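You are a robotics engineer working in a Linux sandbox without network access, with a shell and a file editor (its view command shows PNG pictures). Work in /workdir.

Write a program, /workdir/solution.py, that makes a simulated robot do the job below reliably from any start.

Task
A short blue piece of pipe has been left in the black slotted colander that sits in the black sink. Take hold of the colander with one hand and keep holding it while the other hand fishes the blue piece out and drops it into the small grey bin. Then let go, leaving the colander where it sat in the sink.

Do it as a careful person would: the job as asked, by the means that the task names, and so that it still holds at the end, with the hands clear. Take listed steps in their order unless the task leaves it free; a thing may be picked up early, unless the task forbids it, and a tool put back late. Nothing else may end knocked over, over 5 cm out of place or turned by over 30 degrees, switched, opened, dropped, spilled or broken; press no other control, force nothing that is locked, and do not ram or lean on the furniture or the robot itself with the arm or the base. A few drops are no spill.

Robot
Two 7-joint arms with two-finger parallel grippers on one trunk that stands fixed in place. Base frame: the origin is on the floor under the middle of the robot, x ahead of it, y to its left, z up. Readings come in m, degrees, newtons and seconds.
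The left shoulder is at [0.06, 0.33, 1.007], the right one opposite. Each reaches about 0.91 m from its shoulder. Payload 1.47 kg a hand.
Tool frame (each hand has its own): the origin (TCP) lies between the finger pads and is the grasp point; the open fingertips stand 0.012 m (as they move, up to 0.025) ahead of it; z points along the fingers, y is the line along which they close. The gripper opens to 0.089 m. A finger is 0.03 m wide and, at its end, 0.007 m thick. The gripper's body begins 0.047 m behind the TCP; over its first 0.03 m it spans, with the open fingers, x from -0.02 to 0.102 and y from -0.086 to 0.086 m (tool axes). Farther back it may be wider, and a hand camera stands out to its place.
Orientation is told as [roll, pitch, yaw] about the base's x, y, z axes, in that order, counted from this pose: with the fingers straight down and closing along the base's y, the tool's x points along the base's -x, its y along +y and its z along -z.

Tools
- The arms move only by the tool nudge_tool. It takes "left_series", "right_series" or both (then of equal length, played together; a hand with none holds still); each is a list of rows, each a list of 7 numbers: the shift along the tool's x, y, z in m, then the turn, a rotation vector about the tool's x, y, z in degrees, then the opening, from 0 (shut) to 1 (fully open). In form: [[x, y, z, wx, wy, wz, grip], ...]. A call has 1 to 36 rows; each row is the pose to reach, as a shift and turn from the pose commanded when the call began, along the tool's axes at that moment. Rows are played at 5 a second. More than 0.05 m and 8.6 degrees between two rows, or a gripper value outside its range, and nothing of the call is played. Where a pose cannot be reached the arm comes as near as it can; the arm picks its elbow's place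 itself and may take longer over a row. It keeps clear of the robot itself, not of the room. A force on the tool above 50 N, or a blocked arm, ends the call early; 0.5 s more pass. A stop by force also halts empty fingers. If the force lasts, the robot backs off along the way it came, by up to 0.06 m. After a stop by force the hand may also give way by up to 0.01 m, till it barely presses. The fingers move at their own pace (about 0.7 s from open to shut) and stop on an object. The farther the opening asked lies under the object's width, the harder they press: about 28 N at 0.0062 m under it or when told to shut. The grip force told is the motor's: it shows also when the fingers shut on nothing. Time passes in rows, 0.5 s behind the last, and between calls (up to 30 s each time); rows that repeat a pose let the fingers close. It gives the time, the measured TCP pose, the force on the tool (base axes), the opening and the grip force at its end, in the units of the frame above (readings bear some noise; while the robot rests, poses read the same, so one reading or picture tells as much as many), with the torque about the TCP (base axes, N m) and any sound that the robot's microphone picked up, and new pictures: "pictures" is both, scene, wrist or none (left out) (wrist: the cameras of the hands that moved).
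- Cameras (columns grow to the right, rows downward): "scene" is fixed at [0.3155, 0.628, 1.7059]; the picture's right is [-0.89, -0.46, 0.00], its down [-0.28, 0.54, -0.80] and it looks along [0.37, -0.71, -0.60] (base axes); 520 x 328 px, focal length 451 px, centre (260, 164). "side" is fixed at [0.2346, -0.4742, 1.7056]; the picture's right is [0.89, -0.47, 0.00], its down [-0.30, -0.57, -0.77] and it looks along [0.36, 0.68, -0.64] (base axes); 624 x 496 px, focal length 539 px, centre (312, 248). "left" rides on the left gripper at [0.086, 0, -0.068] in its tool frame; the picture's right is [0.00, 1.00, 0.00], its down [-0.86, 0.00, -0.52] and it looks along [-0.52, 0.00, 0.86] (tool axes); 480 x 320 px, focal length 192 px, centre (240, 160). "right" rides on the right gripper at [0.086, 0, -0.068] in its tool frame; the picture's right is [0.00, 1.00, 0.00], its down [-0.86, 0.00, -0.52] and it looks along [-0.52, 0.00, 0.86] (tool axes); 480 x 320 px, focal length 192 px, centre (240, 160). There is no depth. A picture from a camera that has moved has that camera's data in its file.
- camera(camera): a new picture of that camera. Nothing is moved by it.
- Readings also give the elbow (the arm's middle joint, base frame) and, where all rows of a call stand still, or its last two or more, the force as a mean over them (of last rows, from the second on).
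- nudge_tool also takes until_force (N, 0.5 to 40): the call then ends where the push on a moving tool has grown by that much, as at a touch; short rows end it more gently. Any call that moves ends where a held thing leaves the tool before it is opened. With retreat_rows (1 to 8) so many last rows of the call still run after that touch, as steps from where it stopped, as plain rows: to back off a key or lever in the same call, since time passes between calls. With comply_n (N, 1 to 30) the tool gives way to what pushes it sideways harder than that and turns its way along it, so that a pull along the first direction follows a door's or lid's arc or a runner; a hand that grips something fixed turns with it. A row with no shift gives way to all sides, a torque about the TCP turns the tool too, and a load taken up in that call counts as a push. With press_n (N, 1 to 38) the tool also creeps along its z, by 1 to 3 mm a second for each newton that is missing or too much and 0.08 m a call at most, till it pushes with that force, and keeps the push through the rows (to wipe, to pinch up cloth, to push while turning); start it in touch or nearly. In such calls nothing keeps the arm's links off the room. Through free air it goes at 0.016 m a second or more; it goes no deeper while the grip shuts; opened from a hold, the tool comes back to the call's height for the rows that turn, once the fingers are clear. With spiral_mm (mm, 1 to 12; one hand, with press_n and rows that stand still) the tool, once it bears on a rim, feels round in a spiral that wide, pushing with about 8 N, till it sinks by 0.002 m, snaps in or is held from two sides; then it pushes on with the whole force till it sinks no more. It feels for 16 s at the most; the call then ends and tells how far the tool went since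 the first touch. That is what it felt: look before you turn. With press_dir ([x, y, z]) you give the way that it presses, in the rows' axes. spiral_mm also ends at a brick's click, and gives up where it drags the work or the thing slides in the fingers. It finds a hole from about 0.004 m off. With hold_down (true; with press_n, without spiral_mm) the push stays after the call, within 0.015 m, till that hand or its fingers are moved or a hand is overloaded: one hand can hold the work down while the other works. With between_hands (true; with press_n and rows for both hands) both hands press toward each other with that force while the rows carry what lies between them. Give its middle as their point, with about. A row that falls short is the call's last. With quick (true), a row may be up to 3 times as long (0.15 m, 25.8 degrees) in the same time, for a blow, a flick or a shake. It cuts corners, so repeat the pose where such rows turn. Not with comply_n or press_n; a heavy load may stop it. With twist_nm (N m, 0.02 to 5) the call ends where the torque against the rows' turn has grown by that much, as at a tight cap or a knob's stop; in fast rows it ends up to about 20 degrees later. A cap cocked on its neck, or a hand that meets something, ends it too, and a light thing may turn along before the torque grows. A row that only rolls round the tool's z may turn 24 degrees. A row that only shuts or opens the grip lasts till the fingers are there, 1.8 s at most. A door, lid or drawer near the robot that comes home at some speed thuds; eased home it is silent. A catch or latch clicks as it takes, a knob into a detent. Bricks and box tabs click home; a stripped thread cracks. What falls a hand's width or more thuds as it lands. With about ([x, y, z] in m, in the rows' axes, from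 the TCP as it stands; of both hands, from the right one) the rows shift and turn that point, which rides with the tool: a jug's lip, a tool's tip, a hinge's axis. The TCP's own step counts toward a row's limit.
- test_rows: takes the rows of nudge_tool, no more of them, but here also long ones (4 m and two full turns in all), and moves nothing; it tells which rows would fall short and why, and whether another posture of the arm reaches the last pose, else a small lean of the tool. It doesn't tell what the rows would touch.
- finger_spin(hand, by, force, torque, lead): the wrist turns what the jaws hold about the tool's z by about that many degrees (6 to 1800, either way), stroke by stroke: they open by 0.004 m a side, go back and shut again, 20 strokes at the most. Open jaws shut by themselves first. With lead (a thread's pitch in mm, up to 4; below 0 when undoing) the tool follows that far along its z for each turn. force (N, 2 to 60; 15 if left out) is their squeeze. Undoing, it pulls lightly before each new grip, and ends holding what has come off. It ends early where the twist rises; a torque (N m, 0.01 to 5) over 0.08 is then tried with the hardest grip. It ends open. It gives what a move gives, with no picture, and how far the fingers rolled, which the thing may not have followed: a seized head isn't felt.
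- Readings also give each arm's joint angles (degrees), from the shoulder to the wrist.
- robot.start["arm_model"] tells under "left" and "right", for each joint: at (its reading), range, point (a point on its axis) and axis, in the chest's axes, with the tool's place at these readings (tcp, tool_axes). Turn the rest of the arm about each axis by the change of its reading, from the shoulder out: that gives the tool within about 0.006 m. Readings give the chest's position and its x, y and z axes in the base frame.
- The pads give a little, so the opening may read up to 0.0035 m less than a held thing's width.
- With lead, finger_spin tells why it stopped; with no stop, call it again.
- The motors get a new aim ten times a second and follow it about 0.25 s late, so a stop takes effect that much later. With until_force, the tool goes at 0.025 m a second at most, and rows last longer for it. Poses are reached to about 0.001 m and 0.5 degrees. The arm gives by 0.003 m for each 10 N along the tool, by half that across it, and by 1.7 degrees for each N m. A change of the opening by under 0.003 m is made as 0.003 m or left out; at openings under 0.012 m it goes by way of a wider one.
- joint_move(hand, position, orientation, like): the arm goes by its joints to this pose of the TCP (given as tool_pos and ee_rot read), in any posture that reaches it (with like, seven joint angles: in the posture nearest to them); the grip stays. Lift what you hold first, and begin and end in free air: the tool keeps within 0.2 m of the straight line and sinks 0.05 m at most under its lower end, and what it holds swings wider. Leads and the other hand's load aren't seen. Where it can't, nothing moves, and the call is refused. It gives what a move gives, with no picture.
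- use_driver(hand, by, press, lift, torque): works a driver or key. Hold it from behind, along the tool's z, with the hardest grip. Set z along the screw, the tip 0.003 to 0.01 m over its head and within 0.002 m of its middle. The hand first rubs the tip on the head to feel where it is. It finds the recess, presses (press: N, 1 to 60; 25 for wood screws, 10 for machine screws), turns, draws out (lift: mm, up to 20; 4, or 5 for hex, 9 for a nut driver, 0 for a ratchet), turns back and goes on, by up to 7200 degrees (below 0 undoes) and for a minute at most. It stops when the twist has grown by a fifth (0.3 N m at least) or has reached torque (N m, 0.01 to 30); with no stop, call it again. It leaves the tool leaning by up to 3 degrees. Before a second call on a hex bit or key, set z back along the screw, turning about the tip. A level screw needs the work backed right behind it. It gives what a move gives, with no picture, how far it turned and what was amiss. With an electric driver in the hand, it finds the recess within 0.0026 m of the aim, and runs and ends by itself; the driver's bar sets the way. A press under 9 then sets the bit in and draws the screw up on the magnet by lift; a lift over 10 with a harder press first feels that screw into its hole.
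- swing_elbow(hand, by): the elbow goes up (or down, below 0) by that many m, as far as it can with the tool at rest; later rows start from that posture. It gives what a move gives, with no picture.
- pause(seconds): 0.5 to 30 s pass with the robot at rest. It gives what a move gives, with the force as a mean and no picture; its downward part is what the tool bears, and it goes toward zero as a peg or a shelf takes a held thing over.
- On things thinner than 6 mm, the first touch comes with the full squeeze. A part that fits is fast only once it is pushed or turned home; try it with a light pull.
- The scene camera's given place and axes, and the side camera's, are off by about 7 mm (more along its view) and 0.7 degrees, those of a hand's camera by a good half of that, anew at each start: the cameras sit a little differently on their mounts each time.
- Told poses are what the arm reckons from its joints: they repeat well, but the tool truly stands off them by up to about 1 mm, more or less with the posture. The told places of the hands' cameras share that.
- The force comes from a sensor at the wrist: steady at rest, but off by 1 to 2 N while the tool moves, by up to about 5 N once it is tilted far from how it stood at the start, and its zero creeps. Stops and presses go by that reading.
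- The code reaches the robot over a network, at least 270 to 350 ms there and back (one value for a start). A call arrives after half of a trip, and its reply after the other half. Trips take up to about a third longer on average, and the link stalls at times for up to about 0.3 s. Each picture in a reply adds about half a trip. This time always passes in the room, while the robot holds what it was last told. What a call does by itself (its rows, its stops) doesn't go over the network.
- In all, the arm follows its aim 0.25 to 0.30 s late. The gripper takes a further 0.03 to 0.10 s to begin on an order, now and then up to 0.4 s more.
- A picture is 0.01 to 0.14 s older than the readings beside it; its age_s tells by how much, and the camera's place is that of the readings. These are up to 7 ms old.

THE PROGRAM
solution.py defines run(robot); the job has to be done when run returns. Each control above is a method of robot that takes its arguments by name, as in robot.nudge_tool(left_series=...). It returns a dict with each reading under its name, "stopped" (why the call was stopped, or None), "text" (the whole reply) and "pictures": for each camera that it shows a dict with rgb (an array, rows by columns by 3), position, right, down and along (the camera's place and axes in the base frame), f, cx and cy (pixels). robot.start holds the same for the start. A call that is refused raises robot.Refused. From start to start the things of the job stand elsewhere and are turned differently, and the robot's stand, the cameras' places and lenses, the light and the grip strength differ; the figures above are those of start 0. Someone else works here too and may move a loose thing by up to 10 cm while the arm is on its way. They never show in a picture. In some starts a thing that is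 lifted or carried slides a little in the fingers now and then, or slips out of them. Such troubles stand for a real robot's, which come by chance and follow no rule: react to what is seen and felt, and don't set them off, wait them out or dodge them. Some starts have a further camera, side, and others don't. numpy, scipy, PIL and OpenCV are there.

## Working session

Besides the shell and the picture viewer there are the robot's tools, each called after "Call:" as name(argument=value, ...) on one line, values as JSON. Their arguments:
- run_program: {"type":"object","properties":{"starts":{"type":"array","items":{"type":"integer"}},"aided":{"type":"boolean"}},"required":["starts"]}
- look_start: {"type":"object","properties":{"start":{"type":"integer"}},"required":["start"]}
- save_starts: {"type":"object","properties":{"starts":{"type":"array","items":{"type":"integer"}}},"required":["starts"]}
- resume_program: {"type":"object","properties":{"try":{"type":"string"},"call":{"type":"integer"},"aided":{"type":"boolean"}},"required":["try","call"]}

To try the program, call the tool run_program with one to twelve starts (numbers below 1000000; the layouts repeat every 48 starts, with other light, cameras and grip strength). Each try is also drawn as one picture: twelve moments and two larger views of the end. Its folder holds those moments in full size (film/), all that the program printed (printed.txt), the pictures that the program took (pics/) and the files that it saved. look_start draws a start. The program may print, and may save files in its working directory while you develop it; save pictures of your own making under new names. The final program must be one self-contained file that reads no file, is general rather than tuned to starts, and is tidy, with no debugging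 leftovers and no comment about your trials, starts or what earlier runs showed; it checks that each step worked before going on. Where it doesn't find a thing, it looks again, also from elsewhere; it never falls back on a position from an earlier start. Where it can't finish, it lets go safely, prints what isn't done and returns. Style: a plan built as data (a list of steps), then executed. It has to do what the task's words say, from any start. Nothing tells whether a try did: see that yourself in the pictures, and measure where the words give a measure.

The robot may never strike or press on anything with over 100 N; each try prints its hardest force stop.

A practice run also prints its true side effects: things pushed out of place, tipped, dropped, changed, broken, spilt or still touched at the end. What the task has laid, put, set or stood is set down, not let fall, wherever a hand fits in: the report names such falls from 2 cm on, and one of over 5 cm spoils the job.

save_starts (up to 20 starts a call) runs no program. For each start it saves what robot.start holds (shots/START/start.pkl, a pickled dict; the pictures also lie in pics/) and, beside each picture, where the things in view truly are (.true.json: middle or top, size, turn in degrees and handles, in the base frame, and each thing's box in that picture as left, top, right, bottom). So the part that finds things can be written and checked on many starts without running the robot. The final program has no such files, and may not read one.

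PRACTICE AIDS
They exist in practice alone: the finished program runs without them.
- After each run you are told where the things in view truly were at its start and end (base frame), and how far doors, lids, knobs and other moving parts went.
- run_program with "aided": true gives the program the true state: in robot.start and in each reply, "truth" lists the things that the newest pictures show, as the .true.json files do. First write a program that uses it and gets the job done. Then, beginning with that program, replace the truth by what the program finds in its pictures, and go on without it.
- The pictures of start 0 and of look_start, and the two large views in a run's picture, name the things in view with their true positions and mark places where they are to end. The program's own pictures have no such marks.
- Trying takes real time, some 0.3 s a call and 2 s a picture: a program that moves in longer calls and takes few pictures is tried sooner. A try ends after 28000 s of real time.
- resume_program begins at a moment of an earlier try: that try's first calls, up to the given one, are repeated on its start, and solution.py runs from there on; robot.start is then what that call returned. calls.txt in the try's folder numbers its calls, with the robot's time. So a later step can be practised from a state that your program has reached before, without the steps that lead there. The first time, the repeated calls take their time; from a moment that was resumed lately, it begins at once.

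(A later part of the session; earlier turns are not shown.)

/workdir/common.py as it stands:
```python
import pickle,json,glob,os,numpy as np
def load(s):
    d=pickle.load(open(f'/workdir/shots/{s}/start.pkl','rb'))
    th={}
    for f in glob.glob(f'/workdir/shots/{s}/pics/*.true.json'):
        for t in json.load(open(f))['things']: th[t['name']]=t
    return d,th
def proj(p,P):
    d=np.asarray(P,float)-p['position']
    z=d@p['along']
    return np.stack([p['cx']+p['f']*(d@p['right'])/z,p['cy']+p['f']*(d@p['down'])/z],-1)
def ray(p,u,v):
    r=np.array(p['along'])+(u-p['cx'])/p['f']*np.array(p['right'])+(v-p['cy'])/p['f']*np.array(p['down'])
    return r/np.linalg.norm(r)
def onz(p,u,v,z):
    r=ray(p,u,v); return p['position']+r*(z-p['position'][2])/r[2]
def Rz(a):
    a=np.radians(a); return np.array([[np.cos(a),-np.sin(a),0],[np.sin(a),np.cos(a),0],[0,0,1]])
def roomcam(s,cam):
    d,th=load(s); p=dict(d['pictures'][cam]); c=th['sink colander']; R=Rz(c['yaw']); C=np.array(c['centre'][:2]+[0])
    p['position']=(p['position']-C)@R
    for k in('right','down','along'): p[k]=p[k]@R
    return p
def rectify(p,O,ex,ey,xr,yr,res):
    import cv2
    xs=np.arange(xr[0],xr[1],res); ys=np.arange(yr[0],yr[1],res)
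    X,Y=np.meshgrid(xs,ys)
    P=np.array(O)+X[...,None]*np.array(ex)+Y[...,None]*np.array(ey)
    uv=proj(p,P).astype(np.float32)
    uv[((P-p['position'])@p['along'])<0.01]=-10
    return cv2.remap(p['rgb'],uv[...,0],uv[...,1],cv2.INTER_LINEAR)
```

View /workdir/view/a.png

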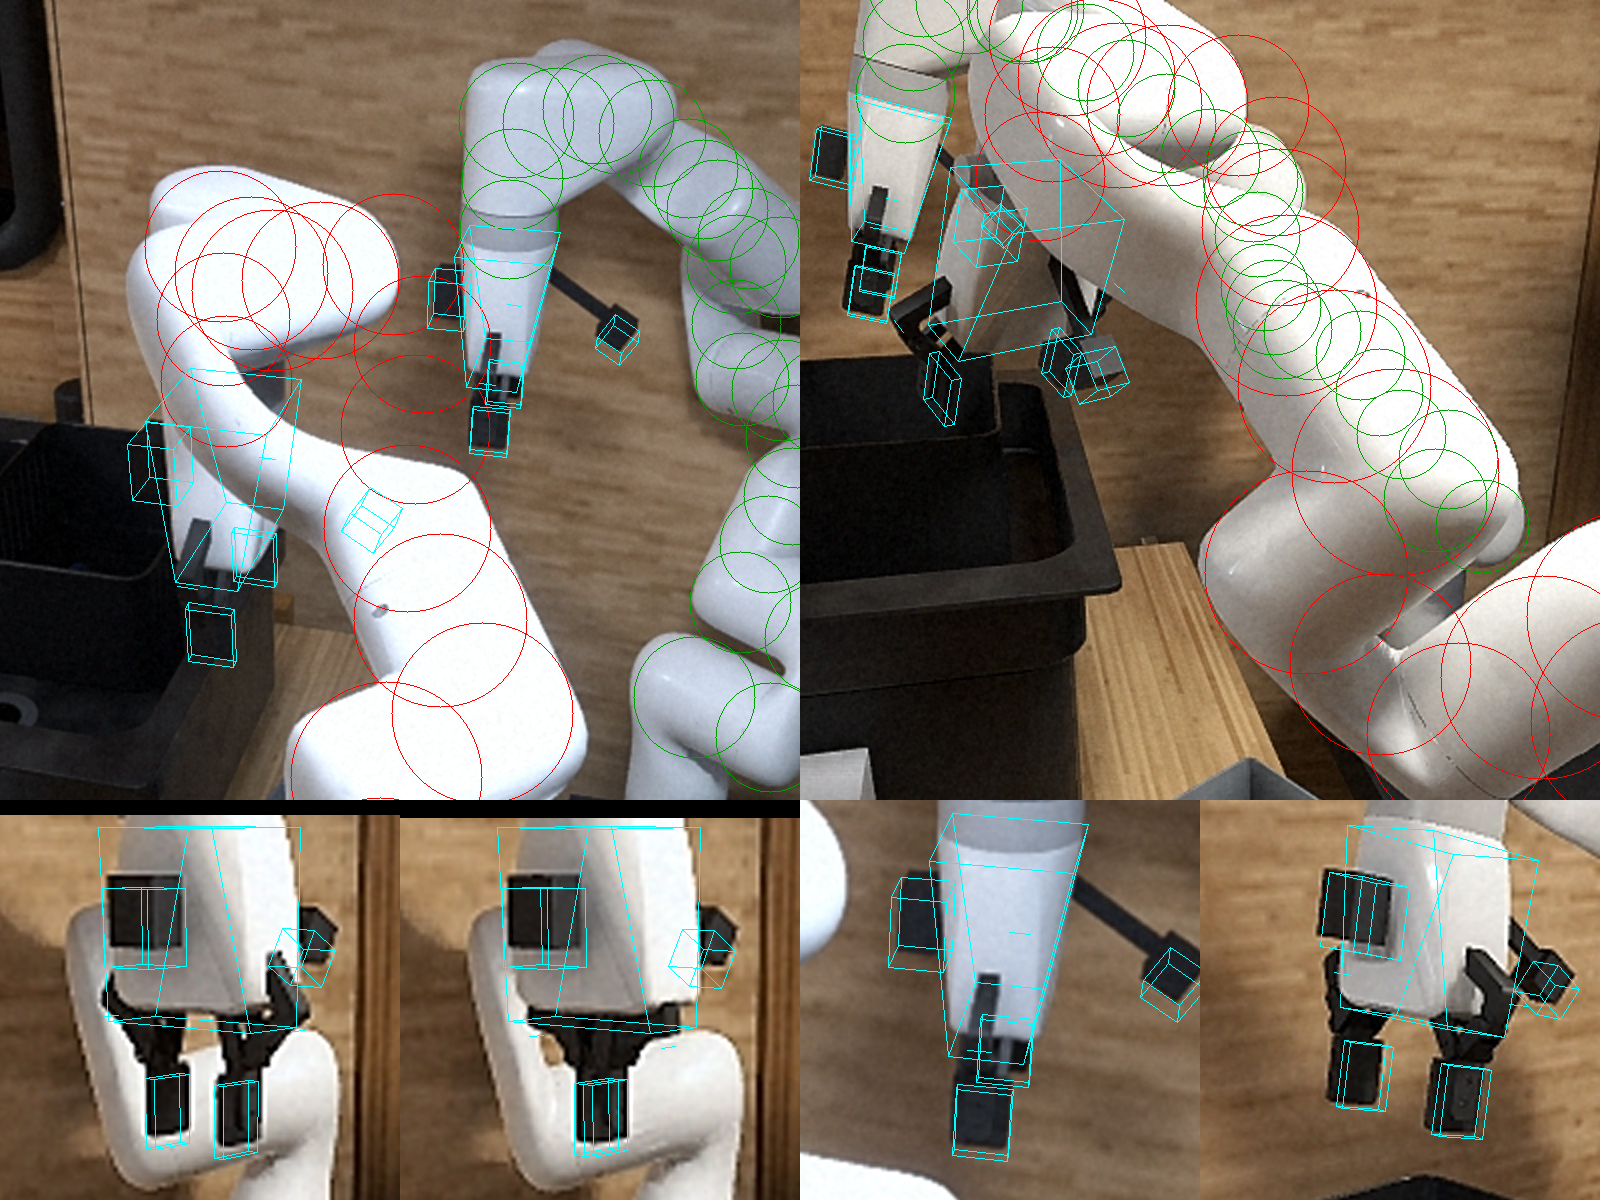

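```bash
cd /workdir; cat > st.py <<'E'
import numpy as np, itertools
from scipy.spatial.transform import Rotation as Rot
np.set_printoptions(precision=3,suppress=True,linewidth=160)
def rot(ax,deg):
    return Rot.from_rotvec(np.multiply.outer(np.radians(deg),ax)).as_matrix()
X,Y,Z=np.eye(3)
PTS=np.array([[0,0,0],[0,0,0],[0,0,.293],[.0525,0,.293],[-.025,0,.6355],[-.025,0,.6355],[-.101,0,.7325]])
AX=np.array([Z,Y,Z,Y,Z,Y,Z])
LIM=np.radians([[-175.0, 175.0], [-116.0, 118.0], [-175.0, 175.0], [-3.0, 181.0], [-175.0, 175.0], [-95.0, 178.0], [-175.0, 175.0]])
def grip_balls(w):
    a=np.arcsin((w/2-.009)/.055); tip=-.030+.055*np.cos(a); e=a+np.radians(30)
    B=[]
    for s in(1,-1):
        for t in(1,-1):
            B+=[(t*.0115,s*(w/2+.0035),tip-.0035,.0035),(t*.0105,s*(w/2+.0045),tip-.018,.0045),(t*.008,s*(w/2+.008),tip-.036,.008)]
        B+=[(0,s*(w/2+.018),tip-.054,.014),(0,s*(.035+.046*np.sin(e)),-.091+.046*np.cos(e),.009)]
        B+=[(0,s*.032,-.07,.023),(0,s*.022,-.1,.031),(0,s*.008,-.13,.037),(0,s*.047,-.165,.012),(-.053,s*.01,-.088,.006),(-.053,s*.01,-.116,.006)]
    B+=[(0,0,-.07,.023),(0,0,-.165,.039),(0,0,-.2,.04),(0,0,-.247,.044),(-.042,0,-.102,.018),(.089,0,-.078,.019),(.06,0,-.1,.008)]
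    return np.array(B),tip
def rr(p,hx,hy,r):
    q=np.abs(p[...,:2])-[hx-r,hy-r]
    return np.linalg.norm(np.maximum(q,0),axis=-1)+np.minimum(q.max(-1),0)-r
def ext(d,z,lo,hi):
    dz=np.maximum(z-hi,lo-z)
    return np.hypot(np.maximum(d,0),np.maximum(dz,0))+np.minimum(np.maximum(d,dz),0)
def col_sdf(P): return ext(np.abs(rr(P,.1285,.0985,.02))-.0015,P[...,2],1.0,1.183)
def sink_sdf(P):
    Q=P-[.06,-.02,0]; z=P[...,2]
    fl=ext(np.maximum(rr(Q,.262,.19,.01),-rr(Q,.215,.15,.03)),z,1.13,1.14)
    bd=ext(np.maximum(rr(Q,.23,.165,.03),-rr(Q,.215,.15,.03)),z,.8,1.14)
    return np.minimum(np.minimum(fl,bd),P[...,0]+.36)
def reach(p,R,S):
    J=p-R[...,2]*.2468-S
    al=(J*R[...,2]).sum(-1); pe=np.sqrt((J*J).sum(-1)-al**2)
    return .649-np.hypot(al,pe-.076)
STANDS=[(.62,-.21,90),(.62,-.26,90),(.62,-.31,90),(.67,-.21,90),(.67,-.26,90),(.67,-.31,90),(.693,.113,135),(.693,.255,135),(.764,.113,135)]
def sh(st,h): return (np.array([.06-st[0],(.33 if h=='L' else -.33)-st[1],1.007]))@rot(Z,st[2])
D=np.diag([-1.,1,-1])
if __name__=='__main__':
  for st in STANDS:
    print('====',st,sh(st,'L'),sh(st,'R'))
    # picks
    for kind,w,yaws in(('end',.064,(90,-90)),('across',.04,(0,180))):
      B,tip=grip_balls(w)
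      for yaw in yaws:
        G=np.array(list(itertools.product(range(-45,46,5),range(-15,16,5) if kind=='across' else(-5,0,5),(-.012,-.006,0,.006,.012) if kind=='across' else (-.004,0,.004))))
        R=rot(Z,yaw)@rot(Y,G[:,0])@rot(X,G[:,1])@D
        t=np.array([0,-.03,0])+G[:,2:3]*rot(Z,yaw)[:,0]
        p=t-R[:,:,2]*(tip-.006)
        P=p[:,None]+B[:,:3]@R.transpose(0,2,1)
        p[:,2]+=1.068-(P[...,2]-B[:,3]).min(1)
        P=p[:,None]+B[:,:3]@R.transpose(0,2,1)
        c=np.max([np.min([(col_sdf(P+d[:,None]*k)-B[:,3]).min(1) for k in np.arange(0,.16,.01)],0) for d in(-R[:,:,2],np.tile(Z,(len(R),1)),(Z-R[:,:,2])/2)],0)
        for h in'LR':
            r=np.minimum(reach(p,R,sh(st,h)),reach(p-R[:,:,2]*.14,R,sh(st,h)))
            sc=np.minimum(c,r); i=sc.argmax()
            if sc[i]>0: print('  pick',h,kind,'yaw',yaw,G[i],'clear %.3f reach %.3f'%(c[i],r[i]))
    B,tip=grip_balls(.03)
    for name,n,dist,half in(('near',Y,.0985,.095),('+u',X,.1285,.065),('-u',-X,.1285,.065)):
      for flip in(0,180):
        G=np.array(list(itertools.product(range(-65,66,5),np.arange(-half,half+.001,.005))))
        Rw=np.stack([np.cross(n,Z),n,Z],1)
        R=Rw@rot(Y,G[:,0])@rot(Z,flip)@D
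        p=n*dist+G[:,1:2]*Rw[:,0]+Z*(1.183-.012)-R[:,:,2]*tip
        P=p[:,None]+B[:,:3]@R.transpose(0,2,1)
        c=(np.minimum(col_sdf(P),sink_sdf(P))-B[:,3]).min(1)
        for h in'LR':
            r=np.minimum(reach(p,R,sh(st,h)),reach(p+Z*.04,R,sh(st,h)))
            ok=(c>.008)&(r>.012)
            if ok.any():
                i=np.where(ok,np.abs(G[:,0])-r*10,1e9).argmin()
                print('  hold',h,name,flip,'min tilt',G[i],'clear %.3f reach %.3f'%(c[i],r[i]),'best reach %.3f'%r[ok].max())
E
python3 st.py | awk '/====/{p=($0~/0.62, -0.26|0.67, -0.31|0.67, -0.21|135/)} p'
```

```text
==== (0.62, -0.26, 90) [0.59  0.56  1.007] [-0.07   0.56   1.007]
  pick R end yaw 90 [30.     0.    -0.004] clear 0.014 reach 0.142
  pick R end yaw -90 [-10.      5.      0.004] clear 0.008 reach 0.011
  pick R across yaw 0 [-10.    -15.      0.012] clear 0.014 reach 0.047
  pick R across yaw 180 [15.    15.    -0.012] clear 0.014 reach 0.051
  hold L near 0 min tilt [40.     0.085] clear 0.008 reach 0.023 best reach 0.080
  hold R near 0 min tilt [ 0.   -0.07] clear 0.013 reach 0.037 best reach 0.091
  hold L near 180 min tilt [40.     0.085] clear 0.008 reach 0.023 best reach 0.080
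  hold R near 180 min tilt [ 0.   -0.07] clear 0.013 reach 0.037 best reach 0.117
  hold L +u 0 min tilt [-40.     -0.055] clear 0.008 reach 0.023 best reach 0.054
  hold R +u 0 min tilt [-10.     -0.065] clear 0.013 reach 0.030 best reach 0.199
  hold L +u 180 min tilt [-40.     -0.055] clear 0.008 reach 0.023 best reach 0.080
  hold R +u 180 min tilt [-10.     -0.065] clear 0.013 reach 0.030 best reach 0.232
  hold R -u 0 min tilt [0.    0.065] clear 0.013 reach 0.013 best reach 0.270
  hold R -u 180 min tilt [0.    0.065] clear 0.013 reach 0.013 best reach 0.234
==== (0.67, -0.21, 90) [0.54  0.61  1.007] [-0.12   0.61   1.007]
  pick R end yaw 90 [30.     0.    -0.004] clear 0.014 reach 0.101
  pick R end yaw -90 [-15.      5.      0.004] clear 0.002 reach 0.003
  pick R across yaw 0 [-15.    -15.      0.012] clear 0.010 reach 0.016
  pick R across yaw 180 [15.    15.    -0.012] clear 0.014 reach 0.016
  hold L near 0 min tilt [45.    0.08] clear 0.010 reach 0.024 best reach 0.064
  hold R near 0 min tilt [-15.    -0.03] clear 0.013 reach 0.013 best reach 0.068
  hold L near 180 min tilt [45.    0.08] clear 0.010 reach 0.024 best reach 0.064
  hold R near 180 min tilt [-15.    -0.03] clear 0.013 reach 0.013 best reach 0.087
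  hold L +u 0 min tilt [-40.     -0.055] clear 0.008 reach 0.029 best reach 0.062
  hold R +u 0 min tilt [-20.     -0.065] clear 0.011 reach 0.027 best reach 0.148
  hold L +u 180 min tilt [-40.     -0.055] clear 0.008 reach 0.029 best reach 0.088
  hold R +u 180 min tilt [-20.     -0.065] clear 0.011 reach 0.027 best reach 0.178
  hold R -u 0 min tilt [10.     0.065] clear 0.013 reach 0.025 best reach 0.238
  hold R -u 180 min tilt [10.     0.065] clear 0.013 reach 0.025 best reach 0.204
==== (0.67, -0.31, 90) [0.64  0.61  1.007] [-0.02   0.61   1.007]
  pick R end yaw 90 [30.     0.    -0.004] clear 0.014 reach 0.112
  pick R end yaw -90 [-15.     -5.      0.004] clear 0.002 reach 0.006
  pick R across yaw 0 [ 35.    -15.     -0.012] clear 0.014 reach 0.010
  pick R across yaw 180 [25.    15.    -0.012] clear 0.014 reach 0.017
  hold L near 0 min tilt [60.    0.06] clear 0.011 reach 0.019 best reach 0.019
  hold R near 0 min tilt [-15.     0.07] clear 0.013 reach 0.013 best reach 0.062
  hold L near 180 min tilt [60.    0.06] clear 0.011 reach 0.019 best reach 0.019
  hold R near 180 min tilt [-15.     0.07] clear 0.013 reach 0.013 best reach 0.071
  hold R +u 0 min tilt [-15.     -0.065] clear 0.013 reach 0.033 best reach 0.184
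  hold L +u 180 min tilt [-60.    -0.03] clear 0.011 reach 0.019 best reach 0.019
  hold R +u 180 min tilt [-15.     -0.065] clear 0.013 reach 0.033 best reach 0.216
  hold R -u 0 min tilt [10.     0.065] clear 0.013 reach 0.017 best reach 0.226
  hold R -u 180 min tilt [10.     0.065] clear 0.013 reach 0.017 best reach 0.193
==== (0.693, 0.113, 135) [0.601 0.294 1.007] [0.134 0.761 1.007]
  pick L end yaw 90 [35.     5.    -0.004] clear 0.007 reach 0.019
  pick R end yaw 90 [35.     5.    -0.004] clear 0.007 reach 0.007
  pick L across yaw 0 [ 15.    -15.      0.006] clear 0.014 reach 0.014
  pick L across yaw 180 [-20.     15.      0.012] clear 0.005 reach 0.033
  hold L near 0 min tilt [10.     0.095] clear 0.013 reach 0.024 best reach 0.226
  hold L near 180 min tilt [10.     0.095] clear 0.013 reach 0.024 best reach 0.226
  hold L +u 0 min tilt [-10.     -0.065] clear 0.013 reach 0.015 best reach 0.113
  hold R +u 0 min tilt [-30.     -0.065] clear 0.009 reach 0.012 best reach 0.089
  hold L +u 180 min tilt [-10.     -0.065] clear 0.013 reach 0.015 best reach 0.140
  hold R +u 180 min tilt [-30.     -0.065] clear 0.009 reach 0.012 best reach 0.116
  hold R -u 0 min tilt [45.    0.05] clear 0.010 reach 0.021 best reach 0.062
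  hold R -u 180 min tilt [45.    0.05] clear 0.010 reach 0.021 best reach 0.037
==== (0.693, 0.255, 135) [0.501 0.395 1.007] [0.034 0.861 1.007]
  pick L end yaw 90 [30.     0.    -0.004] clear 0.014 reach 0.027
  pick L across yaw 0 [ 10.    -15.      0.012] clear 0.014 reach 0.017
  pick L across yaw 180 [-15.     15.      0.012] clear 0.010 reach 0.029
  hold L near 0 min tilt [5.    0.095] clear 0.013 reach 0.028 best reach 0.230
  hold L near 180 min tilt [5.    0.095] clear 0.013 reach 0.028 best reach 0.230
  hold L +u 0 min tilt [ 0.    -0.065] clear 0.013 reach 0.014 best reach 0.173
  hold L +u 180 min tilt [ 0.    -0.065] clear 0.013 reach 0.014 best reach 0.204
  hold R +u 180 min tilt [-55.    -0.04] clear 0.009 reach 0.013 best reach 0.021
==== (0.764, 0.113, 135) [0.651 0.344 1.007] [0.185 0.811 1.007]
  pick L across yaw 0 [ 25.    -15.     -0.006] clear 0.014 reach 0.016
  pick L across yaw 180 [-25.     15.      0.012] clear 0.000 reach 0.012
  hold L near 0 min tilt [20.     0.095] clear 0.011 reach 0.021 best reach 0.172
  hold L near 180 min tilt [20.     0.095] clear 0.011 reach 0.021 best reach 0.172
  hold L +u 0 min tilt [-30.     -0.065] clear 0.009 reach 0.019 best reach 0.070
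  hold R +u 0 min tilt [-45.    -0.05] clear 0.010 reach 0.028 best reach 0.045
  hold L +u 180 min tilt [-30.     -0.065] clear 0.009 reach 0.019 best reach 0.095
  hold R +u 180 min tilt [-45.    -0.05] clear 0.010 reach 0.028 best reach 0.070
```

```bash
cd /workdir; cat > st2.py <<'E'
from st import *
import sys
ARM=np.array([(0,0,0,0,.058),(1,0,0.08,0,.05),(1,0,0.08,0.1,.05),(1,0,0,0.1,.048),(1,0,0,0.16,.046),(1,0,0,0.21,.046),
(2,0.03,0,0.26,.048),(2,0.0525,0.03,0.293,.048),(2,0.0525,-0.02,0.293,.048),
(3,0.0525,-0.07,0.293,.045),(3,0.015,-0.07,0.335,.043),(3,-0.025,-0.06,0.38,.046),(3,-0.025,0,0.39,.045),(3,-0.025,0,0.44,.044),
(4,-0.025,-0.005,0.49,.043),(4,-0.025,-0.035,0.54,.04),(4,-0.025,-0.058,0.585,.038),(4,-0.025,-0.06,0.6355,.04),
(5,-0.025,0.025,0.6355,.043),(5,-0.025,-0.01,0.6355,.043),(5,-0.065,0,0.64,.043)])
T0=np.diag([-1.,-1,1])
def Rr(i,q): return rot(AX[i],np.degrees(q))
def fk(q):
    R=np.tile(np.eye(3),(len(q),1,1)); t=np.zeros((len(q),3)); Rs=[];ts=[]
    for i in range(7):
        Ri=Rr(i,q[:,i]); t=t+(R@(PTS[i]-Ri@PTS[i])[...,None])[...,0]; R=R@Ri; Rs.append(R); ts.append(t)
    return np.stack(Rs,1),np.stack(ts,1)
def ik(p,R,n=70):
    "right-arm convention, shoulder origin. returns idx,q"
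    q7=np.linspace(-3.0,3.0,n); idx=np.repeat(np.arange(len(p)),n); q7=np.tile(q7,len(p))
    R6=R[idx]@T0@Rr(6,-q7); W=p[idx]+R6@[.076,0,-.2468]; L=np.linalg.norm(W,axis=1)
    a,b=np.hypot(.0525,.293),np.hypot(.0775,.3425)
    c=(L*L-a*a-b*b)/(2*a*b); ok=np.abs(c)<1
    idx,q7,R6,W,L,c=[x[ok] for x in(idx,q7,R6,W,L,c)]
    q4=np.arctan2(.0525,.293)+np.arctan2(.0775,.3425)+np.arccos(c)
    W3=PTS[3]+Rr(3,q4)@(PTS[4]-PTS[3]); g=np.arctan2(W3[:,0],W3[:,2]); be=q4-g
    w=W/L[:,None]; a6=R6[:,:,1]; k=(w*a6).sum(1); e=a6-k[:,None]*w; le=np.linalg.norm(e,axis=1); e/=le[:,None]
    cs=-k/np.tan(be)/le; out=[];oi=[]
    for sg in(1,-1):
        ok=np.abs(cs)<1; sn=sg*np.sqrt(np.clip(1-cs*cs,0,1))
        m=cs[:,None]*e+sn[:,None]*np.cross(w,e)
        R3=np.stack([m,np.cross(w,m),w],2)@Rr(1,-g)
        M=(R3@Rr(3,q4)).transpose(0,2,1)@R6
        q5=np.arctan2(-M[:,0,1],M[:,1,1]); q6=np.arctan2(-M[:,2,0],M[:,2,2])
        for s2 in(1,-1):
            q2=s2*np.arccos(R3[:,2,2].clip(-1,1)); q1=np.arctan2(s2*R3[:,1,2],s2*R3[:,0,2]); q3=np.arctan2(s2*R3[:,2,1],-s2*R3[:,2,0])
            q=np.stack([q1,q2,q3,q4,q5,q6,q7],1); g2=ok&((q>LIM[:,0]+.08)&(q<LIM[:,1]-.08)).all(1)
            out.append(q[g2]); oi.append(idx[g2])
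    return np.concatenate(oi),np.concatenate(out)
def solve(st,h,p,R,w,n=70):
    Rc=rot(Z,st[2]); M=np.diag([1,-1. if h=='L' else 1,1]); A=M@Rc; S=sh(st,h)
    idx,q=ik((p-S)@A.T,A@R@M,n)
    Rs,ts=fk(q); li=ARM[:,0].astype(int)
    P=((Rs[:,li]@ARM[:,1:4,None])[...,0]+ts[:,li])@A+S
    B,_=grip_balls(w); G=p[idx][:,None]+B[:,:3]@R[idx].transpose(0,2,1)
    own=(np.linalg.norm(P[:,:18,None]-G[:,None],axis=-1)-ARM[:18,4:5]-B[:,3])[:,:,[-2,-3]].min((1,2))
    env=(np.minimum(sink_sdf(P),col_sdf(P))-ARM[:,4]).min(1)
    ok=(own>.02)&(env>.03)&(np.abs(q[:,0])<2.2)&(q[:,1]>-.6)
    return idx[ok],q[ok],np.concatenate([P,G],1)[ok].astype(np.float32),np.r_[ARM[:,4],B[:,3]].astype(np.float32)
def picks(st,h,cl=.008,rm=.008):
    out=[]
    for kind,w,yaws in(('end',.064,(90,-90)),('across',.04,(0,180))):
      B,tip=grip_balls(w)
      for yaw in yaws:
        G=np.array(list(itertools.product(range(-45,46,5),range(-15,16,5) if kind=='across' else(-5,0,5),(-.012,0,.012) if kind=='across' else (-.004,0))))
        R=rot(Z,yaw)@rot(Y,G[:,0])@rot(X,G[:,1])@D
        p=np.array([0,-.03,0])+G[:,2:3]*rot(Z,yaw)[:,0]-R[:,:,2]*(tip-.006)
        P=p[:,None]+B[:,:3]@R.transpose(0,2,1); p[:,2]+=1.068-(P[...,2]-B[:,3]).min(1); P=p[:,None]+B[:,:3]@R.transpose(0,2,1)
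        c=np.min([(col_sdf(P-R[:,None,:,2]*k)-B[:,3]).min(1) for k in np.arange(0,.16,.01)],0)
        r=np.minimum(reach(p,R,sh(st,h)),reach(p-R[:,:,2]*.14,R,sh(st,h)))
        for i in np.where((c>cl)&(r>rm))[0]: out.append((f'{kind} {yaw} {G[i]} c={c[i]:.3f} r={r[i]:.3f}',p[i],R[i],w))
    return out
def holds(st,h,rm=.008):
    out=[]; B,tip=grip_balls(.026)
    for name,n,dist,half in(('near',Y,.0985,.095),('+u',X,.1285,.065),('-u',-X,.1285,.065)):
      for flip in(0,180):
        G=np.array(list(itertools.product(range(-70,71,5),np.arange(-half,half+.001,.01))))
        Rw=np.stack([np.cross(n,Z),n,Z],1); R=Rw@rot(Y,G[:,0])@rot(Z,flip)@D
        p=n*dist+G[:,1:2]*Rw[:,0]+Z*(1.183-.010)-R[:,:,2]*tip
        P=p[:,None]+B[:,:3]@R.transpose(0,2,1)
        c=(np.minimum(col_sdf(P),sink_sdf(P))-B[:,3]).min(1)
        r=np.minimum(reach(p,R,sh(st,h)),reach(p+Z*.035,R,sh(st,h)))
        for i in np.where((c>.008)&(r>rm))[0]: out.append((f'{name} {flip} {G[i]} c={c[i]:.3f} r={r[i]:.3f}',p[i],R[i]))
    return out
if __name__=='__main__':
  rng=np.random.default_rng(0)
  for st in STANDS[5:]:
    f,h=('L','R') if st[2]>100 else('R','L')
    PK=picks(st,f); H=holds(st,h)
    ih,qh,Ph,rh=solve(st,h,np.array([x[1] for x in H]),np.array([x[2] for x in H]),0.003)
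    print('==',st,len(PK),len(H),len(ih))
    res={}
    for x in PK:
        ip,qp,Pp,rp=solve(st,f,x[1][None],x[2][None],x[3],140)
        if not len(ip): continue
        for _ in range(3):
            a=rng.integers(len(ih),size=200); b=rng.integers(len(ip),size=200)
            d=(np.linalg.norm(Ph[a][:,:,None]-Pp[b][:,None],axis=-1)-rh[:,None]-rp).min((1,2))
            for k in range(200):
                key=(' '.join(x[0].split()[:2]),' '.join(H[ih[a[k]]][0].split()[:2]))
                if d[k]>res.get(key,(0,))[0]: res[key]=(d[k],x[0],H[ih[a[k]]][0],np.degrees(qp[b[k]]).round(),np.degrees(qh[a[k]]).round())
    for v in sorted(res.values(),key=lambda v:-v[0])[:5]: print('  %.3f'%v[0],*v[1:])
E
time python3 st2.py
```

```text
== (0.67, -0.31, 90) 25 18 249
  0.081 across 180 [20.    15.     0.012] c=0.014 r=0.010 near 0 [55.     0.075] c=0.008 r=0.013 [  33.   34.  -64.   71.   55.   87. -113.] [  2.  55.  81.  57. -26.  55. -37.]
  0.081 across 180 [20.    15.     0.012] c=0.014 r=0.010 near 180 [55.     0.075] c=0.008 r=0.013 [-27.  23.  27.  74.  11.  71. -93.] [  6.  45.  60.  58.  -0.  52. 132.]
  0.077 across 0 [ -5. -15.   0.] c=0.010 r=0.008 +u 180 [-55.     -0.045] c=0.008 r=0.013 [-48.  50.  89.  71. -54.  86. 117.] [ 74.  37. -37.  57. -22.  54.  57.]
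  0.075 across 180 [20.    15.     0.012] c=0.014 r=0.010 +u 180 [-55.     -0.045] c=0.008 r=0.013 [-43.  28.  51.  74.  -3.  70. -85.] [ 88.  62. -92.  56.  40.  59.  32.]
  0.074 across 0 [ -5. -15.   0.] c=0.010 r=0.008 near 180 [55.     0.075] c=0.008 r=0.013 [-25.  23.  34.  74. -10.  71.  98.] [  4.  49.  70.  57. -12.  53. 137.]
== (0.693, 0.113, 135) 8 93 2223
  0.075 across 0 [ 20.    -15.      0.012] c=0.014 r=0.049 -u 0 [55.     0.045] c=0.008 r=0.058 [-25.  30.  60.  78. -38.  64.  -6.] [-13.  27.  46.  79.   3.  29. -27.]
  0.074 across 0 [ 20.    -15.      0.012] c=0.014 r=0.049 -u 180 [50.     0.045] c=0.011 r=0.039 [ 12.  19.   8.  80.  -9.  57. -21.] [-19.  37.  61.  71. -21.  40. 167.]
  0.012 across 0 [ 30.    -15.     -0.012] c=0.011 r=0.095 +u 0 [-50.     -0.045] c=0.011 r=0.091 [-37.  61. 101.  82. -81.  76.  11.] [  66.  101. -157.   90.  151.  110.  162.]
== (0.693, 0.255, 135) 13 8 163
  0.071 across 0 [ 20.    -15.      0.012] c=0.014 r=0.069 -u 0 [60.     0.035] c=0.009 r=0.015 [-13.  14.  19.  88.  -4.  54. -36.] [ 16.  41.  28.  57.  -7.  26. -12.]
  0.059 end 90 [25.     5.    -0.004] c=0.009 r=0.031 -u 0 [60.     0.035] c=0.009 r=0.015 [ 60.  53. -91.  74.  48.  75.  26.] [  14.   92.  150.   55. -140.   74.    2.]
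== (0.764, 0.113, 135) 3 32 711
  0.067 across 0 [ 25. -15.   0.] c=0.013 r=0.020 -u 0 [65.     0.025] c=0.009 r=0.014 [ 48.  56. -81.  54.  67.  76. -48.] [  44.   80. -120.   55.  150.   77.  -47.]
real	0m3.330s
user	0m3.196s
sys	0m0.304s
```

```bash
cd /workdir; cat > mkexp.py <<'E'
src=open('st.py').read().split("if __name__")[0]+open('st2.py').read().split("if __name__")[0].replace('from st import *','')
src+='''
import pickle
def ee(R): return Rot.from_matrix(R@D).as_euler('xyz',degrees=True).tolist()
def ori(e): return Rot.from_euler('xyz',e,degrees=True).as_matrix()@D
def run(robot):
    LOG=[robot.start]; S={'r':robot.start}
    c=[t for t in robot.start['truth'] if t['name']=='sink colander'][0]
    st=(c['centre'][0],c['centre'][1],c['yaw']); Rc=rot(Z,st[2]); C=np.array([st[0],st[1],0])
    N={'L':'left','R':'right'}
    def show(tag,h,r):
        h=N[h]; print(tag,h,'t',r['time'],r[h+'_tool_pos'],r[h+'_ee_rot'],r[h+'_joint angles'],'w',r[h+'_gripper_width'],'gf',r[h+'_grasp_force'],'F',r[h+'_ft_force'],'T',r[h+'_wrist_torque'],r['stopped'])
        S['r']=r; LOG.append(r)
    def jm(h,p,R,near):
        i,q,_,_=solve(st,h,p[None],R[None],0.04,280); q=np.degrees(q); q=q[np.abs(q-near).sum(1).argmin()]
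        print('want',q.round(1))
        try: r=robot.joint_move(hand=N[h],position=(Rc@p+C).tolist(),orientation=ee(Rc@R),like=q.tolist()); show('jm',h,r)
        except robot.Refused as e: print('refused',e)
    def rows(h,p,R,g,step=.02):
        p0,Ra=np.array(S['r'][N[h]+'_tool_pos']),ori(S['r'][N[h]+'_ee_rot'])
        d=Ra.T@(Rc@p+C-p0); w=Rot.from_matrix(Ra.T@Rc@R).as_rotvec(degrees=True)
        n=int(max(1,np.ceil(np.linalg.norm(d)/step),np.ceil(np.linalg.norm(w)/7)))
        return [list(map(float,np.r_[d*k/n,w*k/n,g/.089])) for k in range(1,n+1)]
    def go(h,p,R,g,**k):
        rr=rows(h,p,R,g); print('  test:',robot.test_rows(**{N[h]+'_series':rr})['text'])
        show('nudge',h,robot.nudge_tool(**{N[h]+'_series':rr},pictures='both',**k))
    def hold(n,dist,flip,tilt,s):
        B,tip=grip_balls(.026); Rw=np.stack([np.cross(n,Z),n,Z],1); R=Rw@rot(Y,tilt)@rot(Z,flip)@D
        return n*dist+s*Rw[:,0]+Z*(1.183-.010)-R[:,:,2]*tip if R.ndim==3 else n*dist+s*Rw[:,0]+Z*(1.183-.010)-R[:,2]*tip,R
    def pick(w,yaw,tilt,roll,s):
        B,tip=grip_balls(w); R=rot(Z,yaw)@rot(Y,tilt)@rot(X,roll)@D
        p=np.array([0,-.03,0])+s*rot(Z,yaw)[:,0]-R[:,2]*(tip-.006); P=p+B[:,:3]@R.T; p[2]+=1.068-(P[:,2]-B[:,3]).min()
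        return p,R
    if st[2]>100: f,h='L','R'; ph,Rh=hold(-X,.1285,0,65,.025); qh=[0,40,30,55,0,25,-20]; w=.04; pp,Rp=pick(w,0,25,-15,0); qp=[0,30,20,55,0,70,-20]
    else: f,h='R','L'; ph,Rh=hold(Y,.0985,0,57,.07); qh=[6,45,60,58,0,52,-40]; w=.064; pp,Rp=pick(w,90,30,0,-.004); qp=[0,0,0,90,0,60,0]
    jm(h,ph+Z*.04,Rh,qh)
    go(h,ph+Z*.04,Rh,.026)
    go(h,ph,Rh,.026,until_force=8)
    go(h,ph,Rh,0)
    show('pause',h,robot.pause(seconds=1))
    jm(f,pp-Rp[:,2]*.16,Rp,qp)
    go(f,pp-Rp[:,2]*.16,Rp,w)
    go(f,pp-Rp[:,2]*.05,Rp,w,until_force=8)
    go(f,pp-Z*.008,Rp,w,until_force=5)
    pn=Rc.T@(np.array(S['r'][N[f]+'_tool_pos'])-C); print('touch rel',pn-pp)
    go(f,pn+Z*.003,Rp,w)
    go(f,pn+Z*.003,Rp,0)
    go(f,pp-Rp[:,2]*.16,Rp,0)
    for d in(X,-X):
        print('probe',robot.test_rows(**{N[f]+'_series':rows(f,pp-Rp[:,2]*.16+d*.15+Y*.03,Rp,0,.005)})['text'])
    print([t for t in S['r']['truth']])
    pickle.dump(LOG,open('log.pkl','wb'))
'''
open('solution.py','w').write(src)
E
python3 mkexp.py
```

```text
(no output)
```

Call:
run_program(starts=[29,44], aided=true)

```text
start 29: the program ran to its end; ended at 38 s after 23 calls; force stops 0; side effects: sink colander is still touched; floor pipe is still touched; picture: runs/005_start29/film.png
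truly, at the start (base frame, m): sink colander middle [0.67, -0.31, 1.122], turned 90.0 degrees; pipe offcut middle [0.7, -0.31, 1.076], turned 90.0 degrees; parts bin middle [0.416, 0.067, 0.925], turned -83.0 degrees; flanged sink middle [0.69, -0.25, 1.097], turned 90.0 degrees
truly, at the end (base frame, m): sink colander middle [0.668, -0.309, 1.122], turned 90.0 degrees; pipe offcut middle [0.62, -0.311, 1.213], turned 89.0 degrees; parts bin middle [0.416, 0.067, 0.925], turned -83.0 degrees; flanged sink middle [0.69, -0.25, 1.097], turned 90.0 degrees; foam packing block middle [0.815, -0.19, 1.111]; sink bowl middle [0.69, -0.245, 0.977], turned 90.0 degrees; braided tap hose middle [0.881, -0.419, 0.984]; drain kit carton middle [0.75, 0.034, 0.957], turned 90.0 degrees
 0.1 F [-0.7, 1.3, 0.6] T [-0.16, -0.04, -0.1] None
  test: every row is in reach
nudge right t 24.6 [0.6715, -0.3097, 1.1345] [-0.3, 29.8, 179.8] [8.4, 4.0, -6.4, 96.3, -0.4, 50.0, 2.3] w 0.064 gf 0.1 F [-0.8, 0.9, 0.8] T [-0.1, -0.05, -0.06] None
  test: every row is in reach
nudge right t 28.8 [0.6957, -0.3095, 1.0895] [0.0, 30.5, 180.0] [8.0, 8.5, -6.4, 98.4, 0.0, 42.6, 2.0] w 0.064 gf 0.1 F [0.5, 1.5, 2.6] T [-0.16, -0.03, -0.08] stopped in row 3 (right hand): the force on the tool changed by as much as was asked; the commanded pose now lies on the row's line, as far along as the tool got
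touch rel [ 0.001  0.001 -0.002]
  test: every row is in reach
nudge right t 30.6 [0.6942, -0.3102, 1.0912] [-0.3, 29.7, 179.8] [7.9, 8.6, -6.4, 97.7, 0.4, 44.0, 1.7] w 0.064 gf 0.1 F [-0.8, 1.1, 0.7] T [-0.14, -0.04, -0.08] None
  test: every row is in reach
nudge right t 33.1 [0.6959, -0.3091, 1.0927] [0.1, 29.9, -180.0] [8.1, 8.8, -6.4, 97.2, -0.2, 44.1, 2.1] w 0.0464 gf 22.1 F [-0.9, 0.8, 0.5] T [-0.1, -0.09, -0.06] None
  test: every row is in reach
nudge right t 36.5 [0.6166, -0.31, 1.2304] [0.1, 30.0, -179.9] [8.5, -4.0, -5.6, 89.6, -2.0, 64.5, 3.2] w 0.0464 gf 22.0 F [-0.5, 1.0, 0.3] T [-0.12, -0.02, -0.08] None
probe every row is in reach
probe every row is in reach
[{'name': 'sink colander', 'centre': [0.668, -0.309, 1.122], 'size': [0.26, 0.2, 0.122], 'yaw': 90.0, 'tilt': 0, 'foot_top_z': [1.061, 1.183]}, {'name': 'pipe offcut', 'centre': [0.62, -0.31, 1.213], 'size': [0.046, 0.021, 0.021], 'yaw': 89.0, 'tilt': 0, 'foot_top_z': [1.203, 1.224]}, {'name': 'parts bin', 'centre': [0.416, 0.067, 0.925], 'size': [0.11, 0.13, 0.05], 'yaw': -83.0, 'tilt': 0, 'foot_top_z': [0.9, 0.95]}, {'name': 'flanged sink', 'centre': [0.69, -0.25, 1.097], 'size': [0.524, 0.38, 0.085], 'yaw': 90.0, 'tilt': 0, 'foot_top_z': [1.055, 1.14]}, {'name': 'foam packing block', 'centre': [0.815, -0.19, 1.111], 'corners': [[0.801, -0.12, 1.093], [0.801, -0.26, 1.093], [0.829, -0.26, 1.092], [0.829, -0.12, 1.093]], 'top_z': 1.161}, {'name': 'sink bowl', 'centre': [0.69, -0.245, 0.977], 'size': [0.42, 0.32, 0.155], 'yaw': 90.0, 'tilt': 0, 'foot_top_z': [0.9, 1.055]}, {'name': 'braided tap hose', 'centre': [0.881, -0.419, 0.984], 'corners': [[0.856, -0.18, 1.048], [0.884, -0.647, 0.87], [0.884, -0.647, 0.87], [0.856, -0.18, 1.048]], 'top_z': 1.053}, {'name': 'drain kit carton', 'centre': [0.75,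 0.034, 0.957], 'size': [0.114, 0.14, 0.115], 'yaw': 90.0, 'tilt': 0, 'foot_top_z': [0.9, 1.015]}]

start 44: the program ran to its end; ended at 40 s after 23 calls; force stops 0; side effects: sink colander is still touched; floor pipe is still touched; picture: runs/005_start44/film.png
truly, at the start (base frame, m): sink colander middle [0.764, 0.113, 1.122], turned 135.0 degrees; pipe offcut middle [0.785, 0.134, 1.076], turned 135.0 degrees; parts bin middle [0.532, 0.006, 0.925], turned -28.0 degrees
truly, at the end (base frame, m): sink colander middle [0.765, 0.114, 1.122], turned 135.0 degrees; pipe offcut middle [0.713, 0.151, 1.214], turned 135.0 degrees; parts bin middle [0.532, 0.006, 0.925], turned -28.0 degrees; flanged sink middle [0.735, 0.17, 1.097], turned 135.0 degrees; foam packing block middle [0.781, 0.3, 1.111]; sink bowl middle [0.732, 0.173, 0.977], turned 135.0 degrees; braided tap hose middle [0.989, 0.185, 0.984]; braided tap hose middle [0.995, 0.178, 0.974]
ow is in reach
nudge left t 30.9 [0.7749, 0.1368, 1.0985] [-14.9, 25.0, 135.1] [6.1, 35.2, 16.0, 58.5, -13.2, 58.8, -20.6] w 0.0396 gf 0.1 F [-0.2, 0.1, 0.9] T [0.0, 0.06, -0.01] stopped in row 3 (left hand): the force on the tool changed by as much as was asked; the commanded pose now lies on the row's line, as far along as the tool got
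touch rel [ 0.002  0.001 -0.001]
  test: every row is in reach
nudge left t 32.8 [0.7738, 0.1368, 1.1002] [-15.0, 25.0, 135.1] [6.1, 34.8, 16.1, 58.8, -13.1, 58.8, -20.6] w 0.0396 gf 0.1 F [0.3, 0.2, 0.4] T [-0.02, 0.09, -0.01] None
  test: every row is in reach
nudge left t 34.8 [0.7751, 0.1365, 1.1023] [-15.0, 25.0, 134.5] [6.1, 35.4, 16.2, 57.6, -13.0, 59.4, -21.3] w 0.022 gf 28.2 F [0.1, 0.1, 0.3] T [-0.01, 0.05, -0.01] None
  test: every row is in reach
nudge left t 38.2 [0.7012, 0.1523, 1.239] [-15.1, 24.6, 135.0] [6.9, 26.2, 16.7, 47.9, -11.4, 78.3, -22.1] w 0.022 gf 28.1 F [0.4, 0.2, 0.0] T [-0.02, 0.09, -0.01] None
probe every row is in reach
probe left hand would fall short: row 7, 8, 9, 10, 11, 12, 13, 14, 15, 16, 17, 18, 19, 20, 21, 22, 23, 24, 25, 26, 27, 28, 29, 30, 31 (row 7: the arm is stretched; short by 0.005 m and 0.0 degrees; no clear posture reaches the last pose from here)
[{'name': 'sink colander', 'centre': [0.765, 0.114, 1.122], 'size': [0.26, 0.2, 0.122], 'yaw': 135.0, 'tilt': 0, 'foot_top_z': [1.061, 1.183]}, {'name': 'pipe offcut', 'centre': [0.713, 0.151, 1.213], 'size': [0.046, 0.021, 0.021], 'yaw': 135.0, 'tilt': 1, 'foot_top_z': [1.202, 1.224]}, {'name': 'parts bin', 'centre': [0.532, 0.006, 0.925], 'size': [0.11, 0.13, 0.05], 'yaw': -28.0, 'tilt': 0, 'foot_top_z': [0.9, 0.95]}, {'name': 'flanged sink', 'centre': [0.735, 0.17, 1.097], 'size': [0.524, 0.38, 0.085], 'yaw': 135.0, 'tilt': 0, 'foot_top_z': [1.055, 1.14]}, {'name': 'foam packing block', 'centre': [0.781, 0.3, 1.111], 'corners': [[0.722, 0.341, 1.093], [0.821, 0.241, 1.093], [0.841, 0.26, 1.092], [0.741, 0.36, 1.093]], 'top_z': 1.161}, {'name': 'sink bowl', 'centre': [0.732, 0.173, 0.977], 'size': [0.42, 0.32, 0.155], 'yaw': 135.0, 'tilt': 0, 'foot_top_z': [0.9, 1.055]}, {'name':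 'braided tap hose', 'centre': [0.989, 0.185, 0.984], 'corners': [[0.803, 0.337, 1.048], [1.153, 0.026, 0.87], [1.153, 0.026, 0.87], [0.803, 0.337, 1.048]], 'top_z': 1.053}, {'name': 'braided tap hose', 'centre': [0.995, 0.178, 0.974], 'corners': [[0.843, 0.291, 1.036], [1.146, 0.074, 0.881], [1.146, 0.074, 0.881], [0.843, 0.291, 1.036]], 'top_z': 1.039}]
```

```bash
cd /workdir; for s in 29 44; do grep -v "test: every" runs/005_start$s/printed.txt | head -10 | cut -c1-260; done; cat runs/005_start29/calls.txt | cut -c1-120 | head -8
```

```text
want [ 11.7  46.3  59.1  47.   -1.2  57.7 -46.2]
jm left t 2.6 [0.5716, -0.2188, 1.2263] [-0.1, 57.0, 90.1] [20.6, 39.7, 34.1, 46.9, 22.3, 59.0, -54.4] w 0.0887 gf 0.1 F [0.4, 0.8, -0.8] T [-0.22, -0.01, -0.02] None
nudge left t 4.6 [0.5715, -0.2192, 1.2267] [-0.3, 56.9, 89.5] [21.0, 40.4, 34.0, 45.5, 22.0, 60.0, -54.5] w 0.026 gf 0.1 F [0.7, 0.8, -0.8] T [-0.21, 0.02, -0.06] None
nudge left t 7.8 [0.5711, -0.22, 1.1872] [0.5, 57.2, 90.6] [16.8, 36.8, 35.9, 58.8, 26.0, 52.1, -59.6] w 0.026 gf 0.0 F [0.3, 0.7, -0.5] T [-0.17, -0.01, -0.01] None
nudge left t 10.4 [0.5717, -0.2186, 1.1866] [-0.2, 57.1, 89.6] [16.6, 36.9, 36.0, 58.7, 26.0, 52.4, -60.1] w 0.004 gf 20.4 F [0.3, 0.3, 1.5] T [-0.3, 0.05, 0.02] None
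pause left t 12.7 [0.5717, -0.2186, 1.1865] [-0.2, 57.1, 89.6] [16.6, 36.9, 36.0, 58.7, 26.0, 52.4, -60.2] w 0.004 gf 21.0 F [0.6, 0.0, 1.9] T [-0.38, -0.01, -0.02] None
want [ 7.3 -3.9 -4.5 89.6 -1.8 64.3  3.1]
jm right t 16.5 [0.6171, -0.3099, 1.2297] [0.2, 30.0, -179.9] [9.1, -3.9, -6.1, 89.6, -2.2, 64.3, 3.2] w 0.0887 gf 0.1 F [-1.0, 1.1, 0.6] T [-0.13, -0.07, -0.07] None
nudge right t 18.6 [0.6173, -0.3098, 1.2309] [0.2, 30.0, -179.9] [9.1, -3.8, -6.1, 89.3, -2.2, 64.6, 3.2] w 0.064 gf 0.1 F [-0.7, 1.3, 0.6] T [-0.16, -0.04, -0.1] None
nudge right t 24.6 [0.6715, -0.3097, 1.1345] [-0.3, 29.8, 179.8] [8.4, 4.0, -6.4, 96.3, -0.4, 50.0, 2.3] w 0.064 gf 0.1 F [-0.8, 0.9, 0.8] T [-0.1, -0.05, -0.06] None
want [  2.1  47.5  38.7  44.7   0.8  33.5 -31.4]
refused it found no way there; nothing moved
nudge right t 7.0 [0.8212, -0.0118, 1.2232] [0.4, 65.1, -134.4] [21.9, 44.3, -8.6, 42.0, 48.7, 40.4, -48.4] w 0.0259 gf 0.0 F [-0.1, -0.3, 0.5] T [-0.04, 0.05, 0.02] None
nudge right t 10.3 [0.8209, -0.0116, 1.1832] [-0.2, 65.0, -135.5] [24.3, 41.2, -9.9, 52.8, 55.6, 34.8, -56.2] w 0.0259 gf 0.1 F [0.1, -0.1, 0.2] T [0.0, 0.04, 0.03] None
nudge right t 12.8 [0.8221, -0.0113, 1.1832] [0.0, 64.9, -134.8] [23.9, 41.7, -9.7, 51.8, 55.5, 35.5, -56.4] w 0.004 gf 26.2 F [0.3, -0.4, 0.1] T [-0.05, -0.02, 0.04] None
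pause right t 15.0 [0.8221, -0.0113, 1.1832] [0.0, 64.9, -134.8] [23.9, 41.7, -9.7, 51.8, 55.5, 35.5, -56.4] w 0.004 gf 26.0 F [0.5, -0.6, 0.0] T [-0.03, -0.03, 0.05] None
want [  4.7  26.   20.   48.6 -12.7  77.9 -21.6]
jm left t 18.4 [0.7017, 0.153, 1.2388] [-14.7, 25.0, 135.2] [5.9, 26.1, 17.8, 48.4, -11.3, 78.0, -21.9] w 0.0887 gf 0.0 F [0.2, -0.4, 0.2] T [0.04, 0.07, 0.04] None
nudge left t 20.6 [0.7004, 0.1528, 1.2407] [-15.6, 25.1, 134.8] [6.0, 25.2, 17.7, 49.7, -11.7, 77.0, -21.9] w 0.0396 gf 0.0 F [0.2, 0.4, 0.2] T [-0.04, 0.04, -0.02] None
nudge left t 26.7 [0.7531, 0.1412, 1.1433] [-14.5, 25.0, 135.3] [5.6, 31.4, 16.9, 57.0, -12.1, 64.2, -21.1] w 0.0396 gf 0.1 F [0.1, 0.0, 0.4] T [0.0, 0.05, 0.0] None
1 2.6 s joint_move
2 3.0 s test_rows
3 4.6 s nudge_tool
4 5.3 s test_rows
5 7.8 s nudge_tool
6 8.5 s test_rows
7 10.4 s nudge_tool
8 12.7 s pause
```

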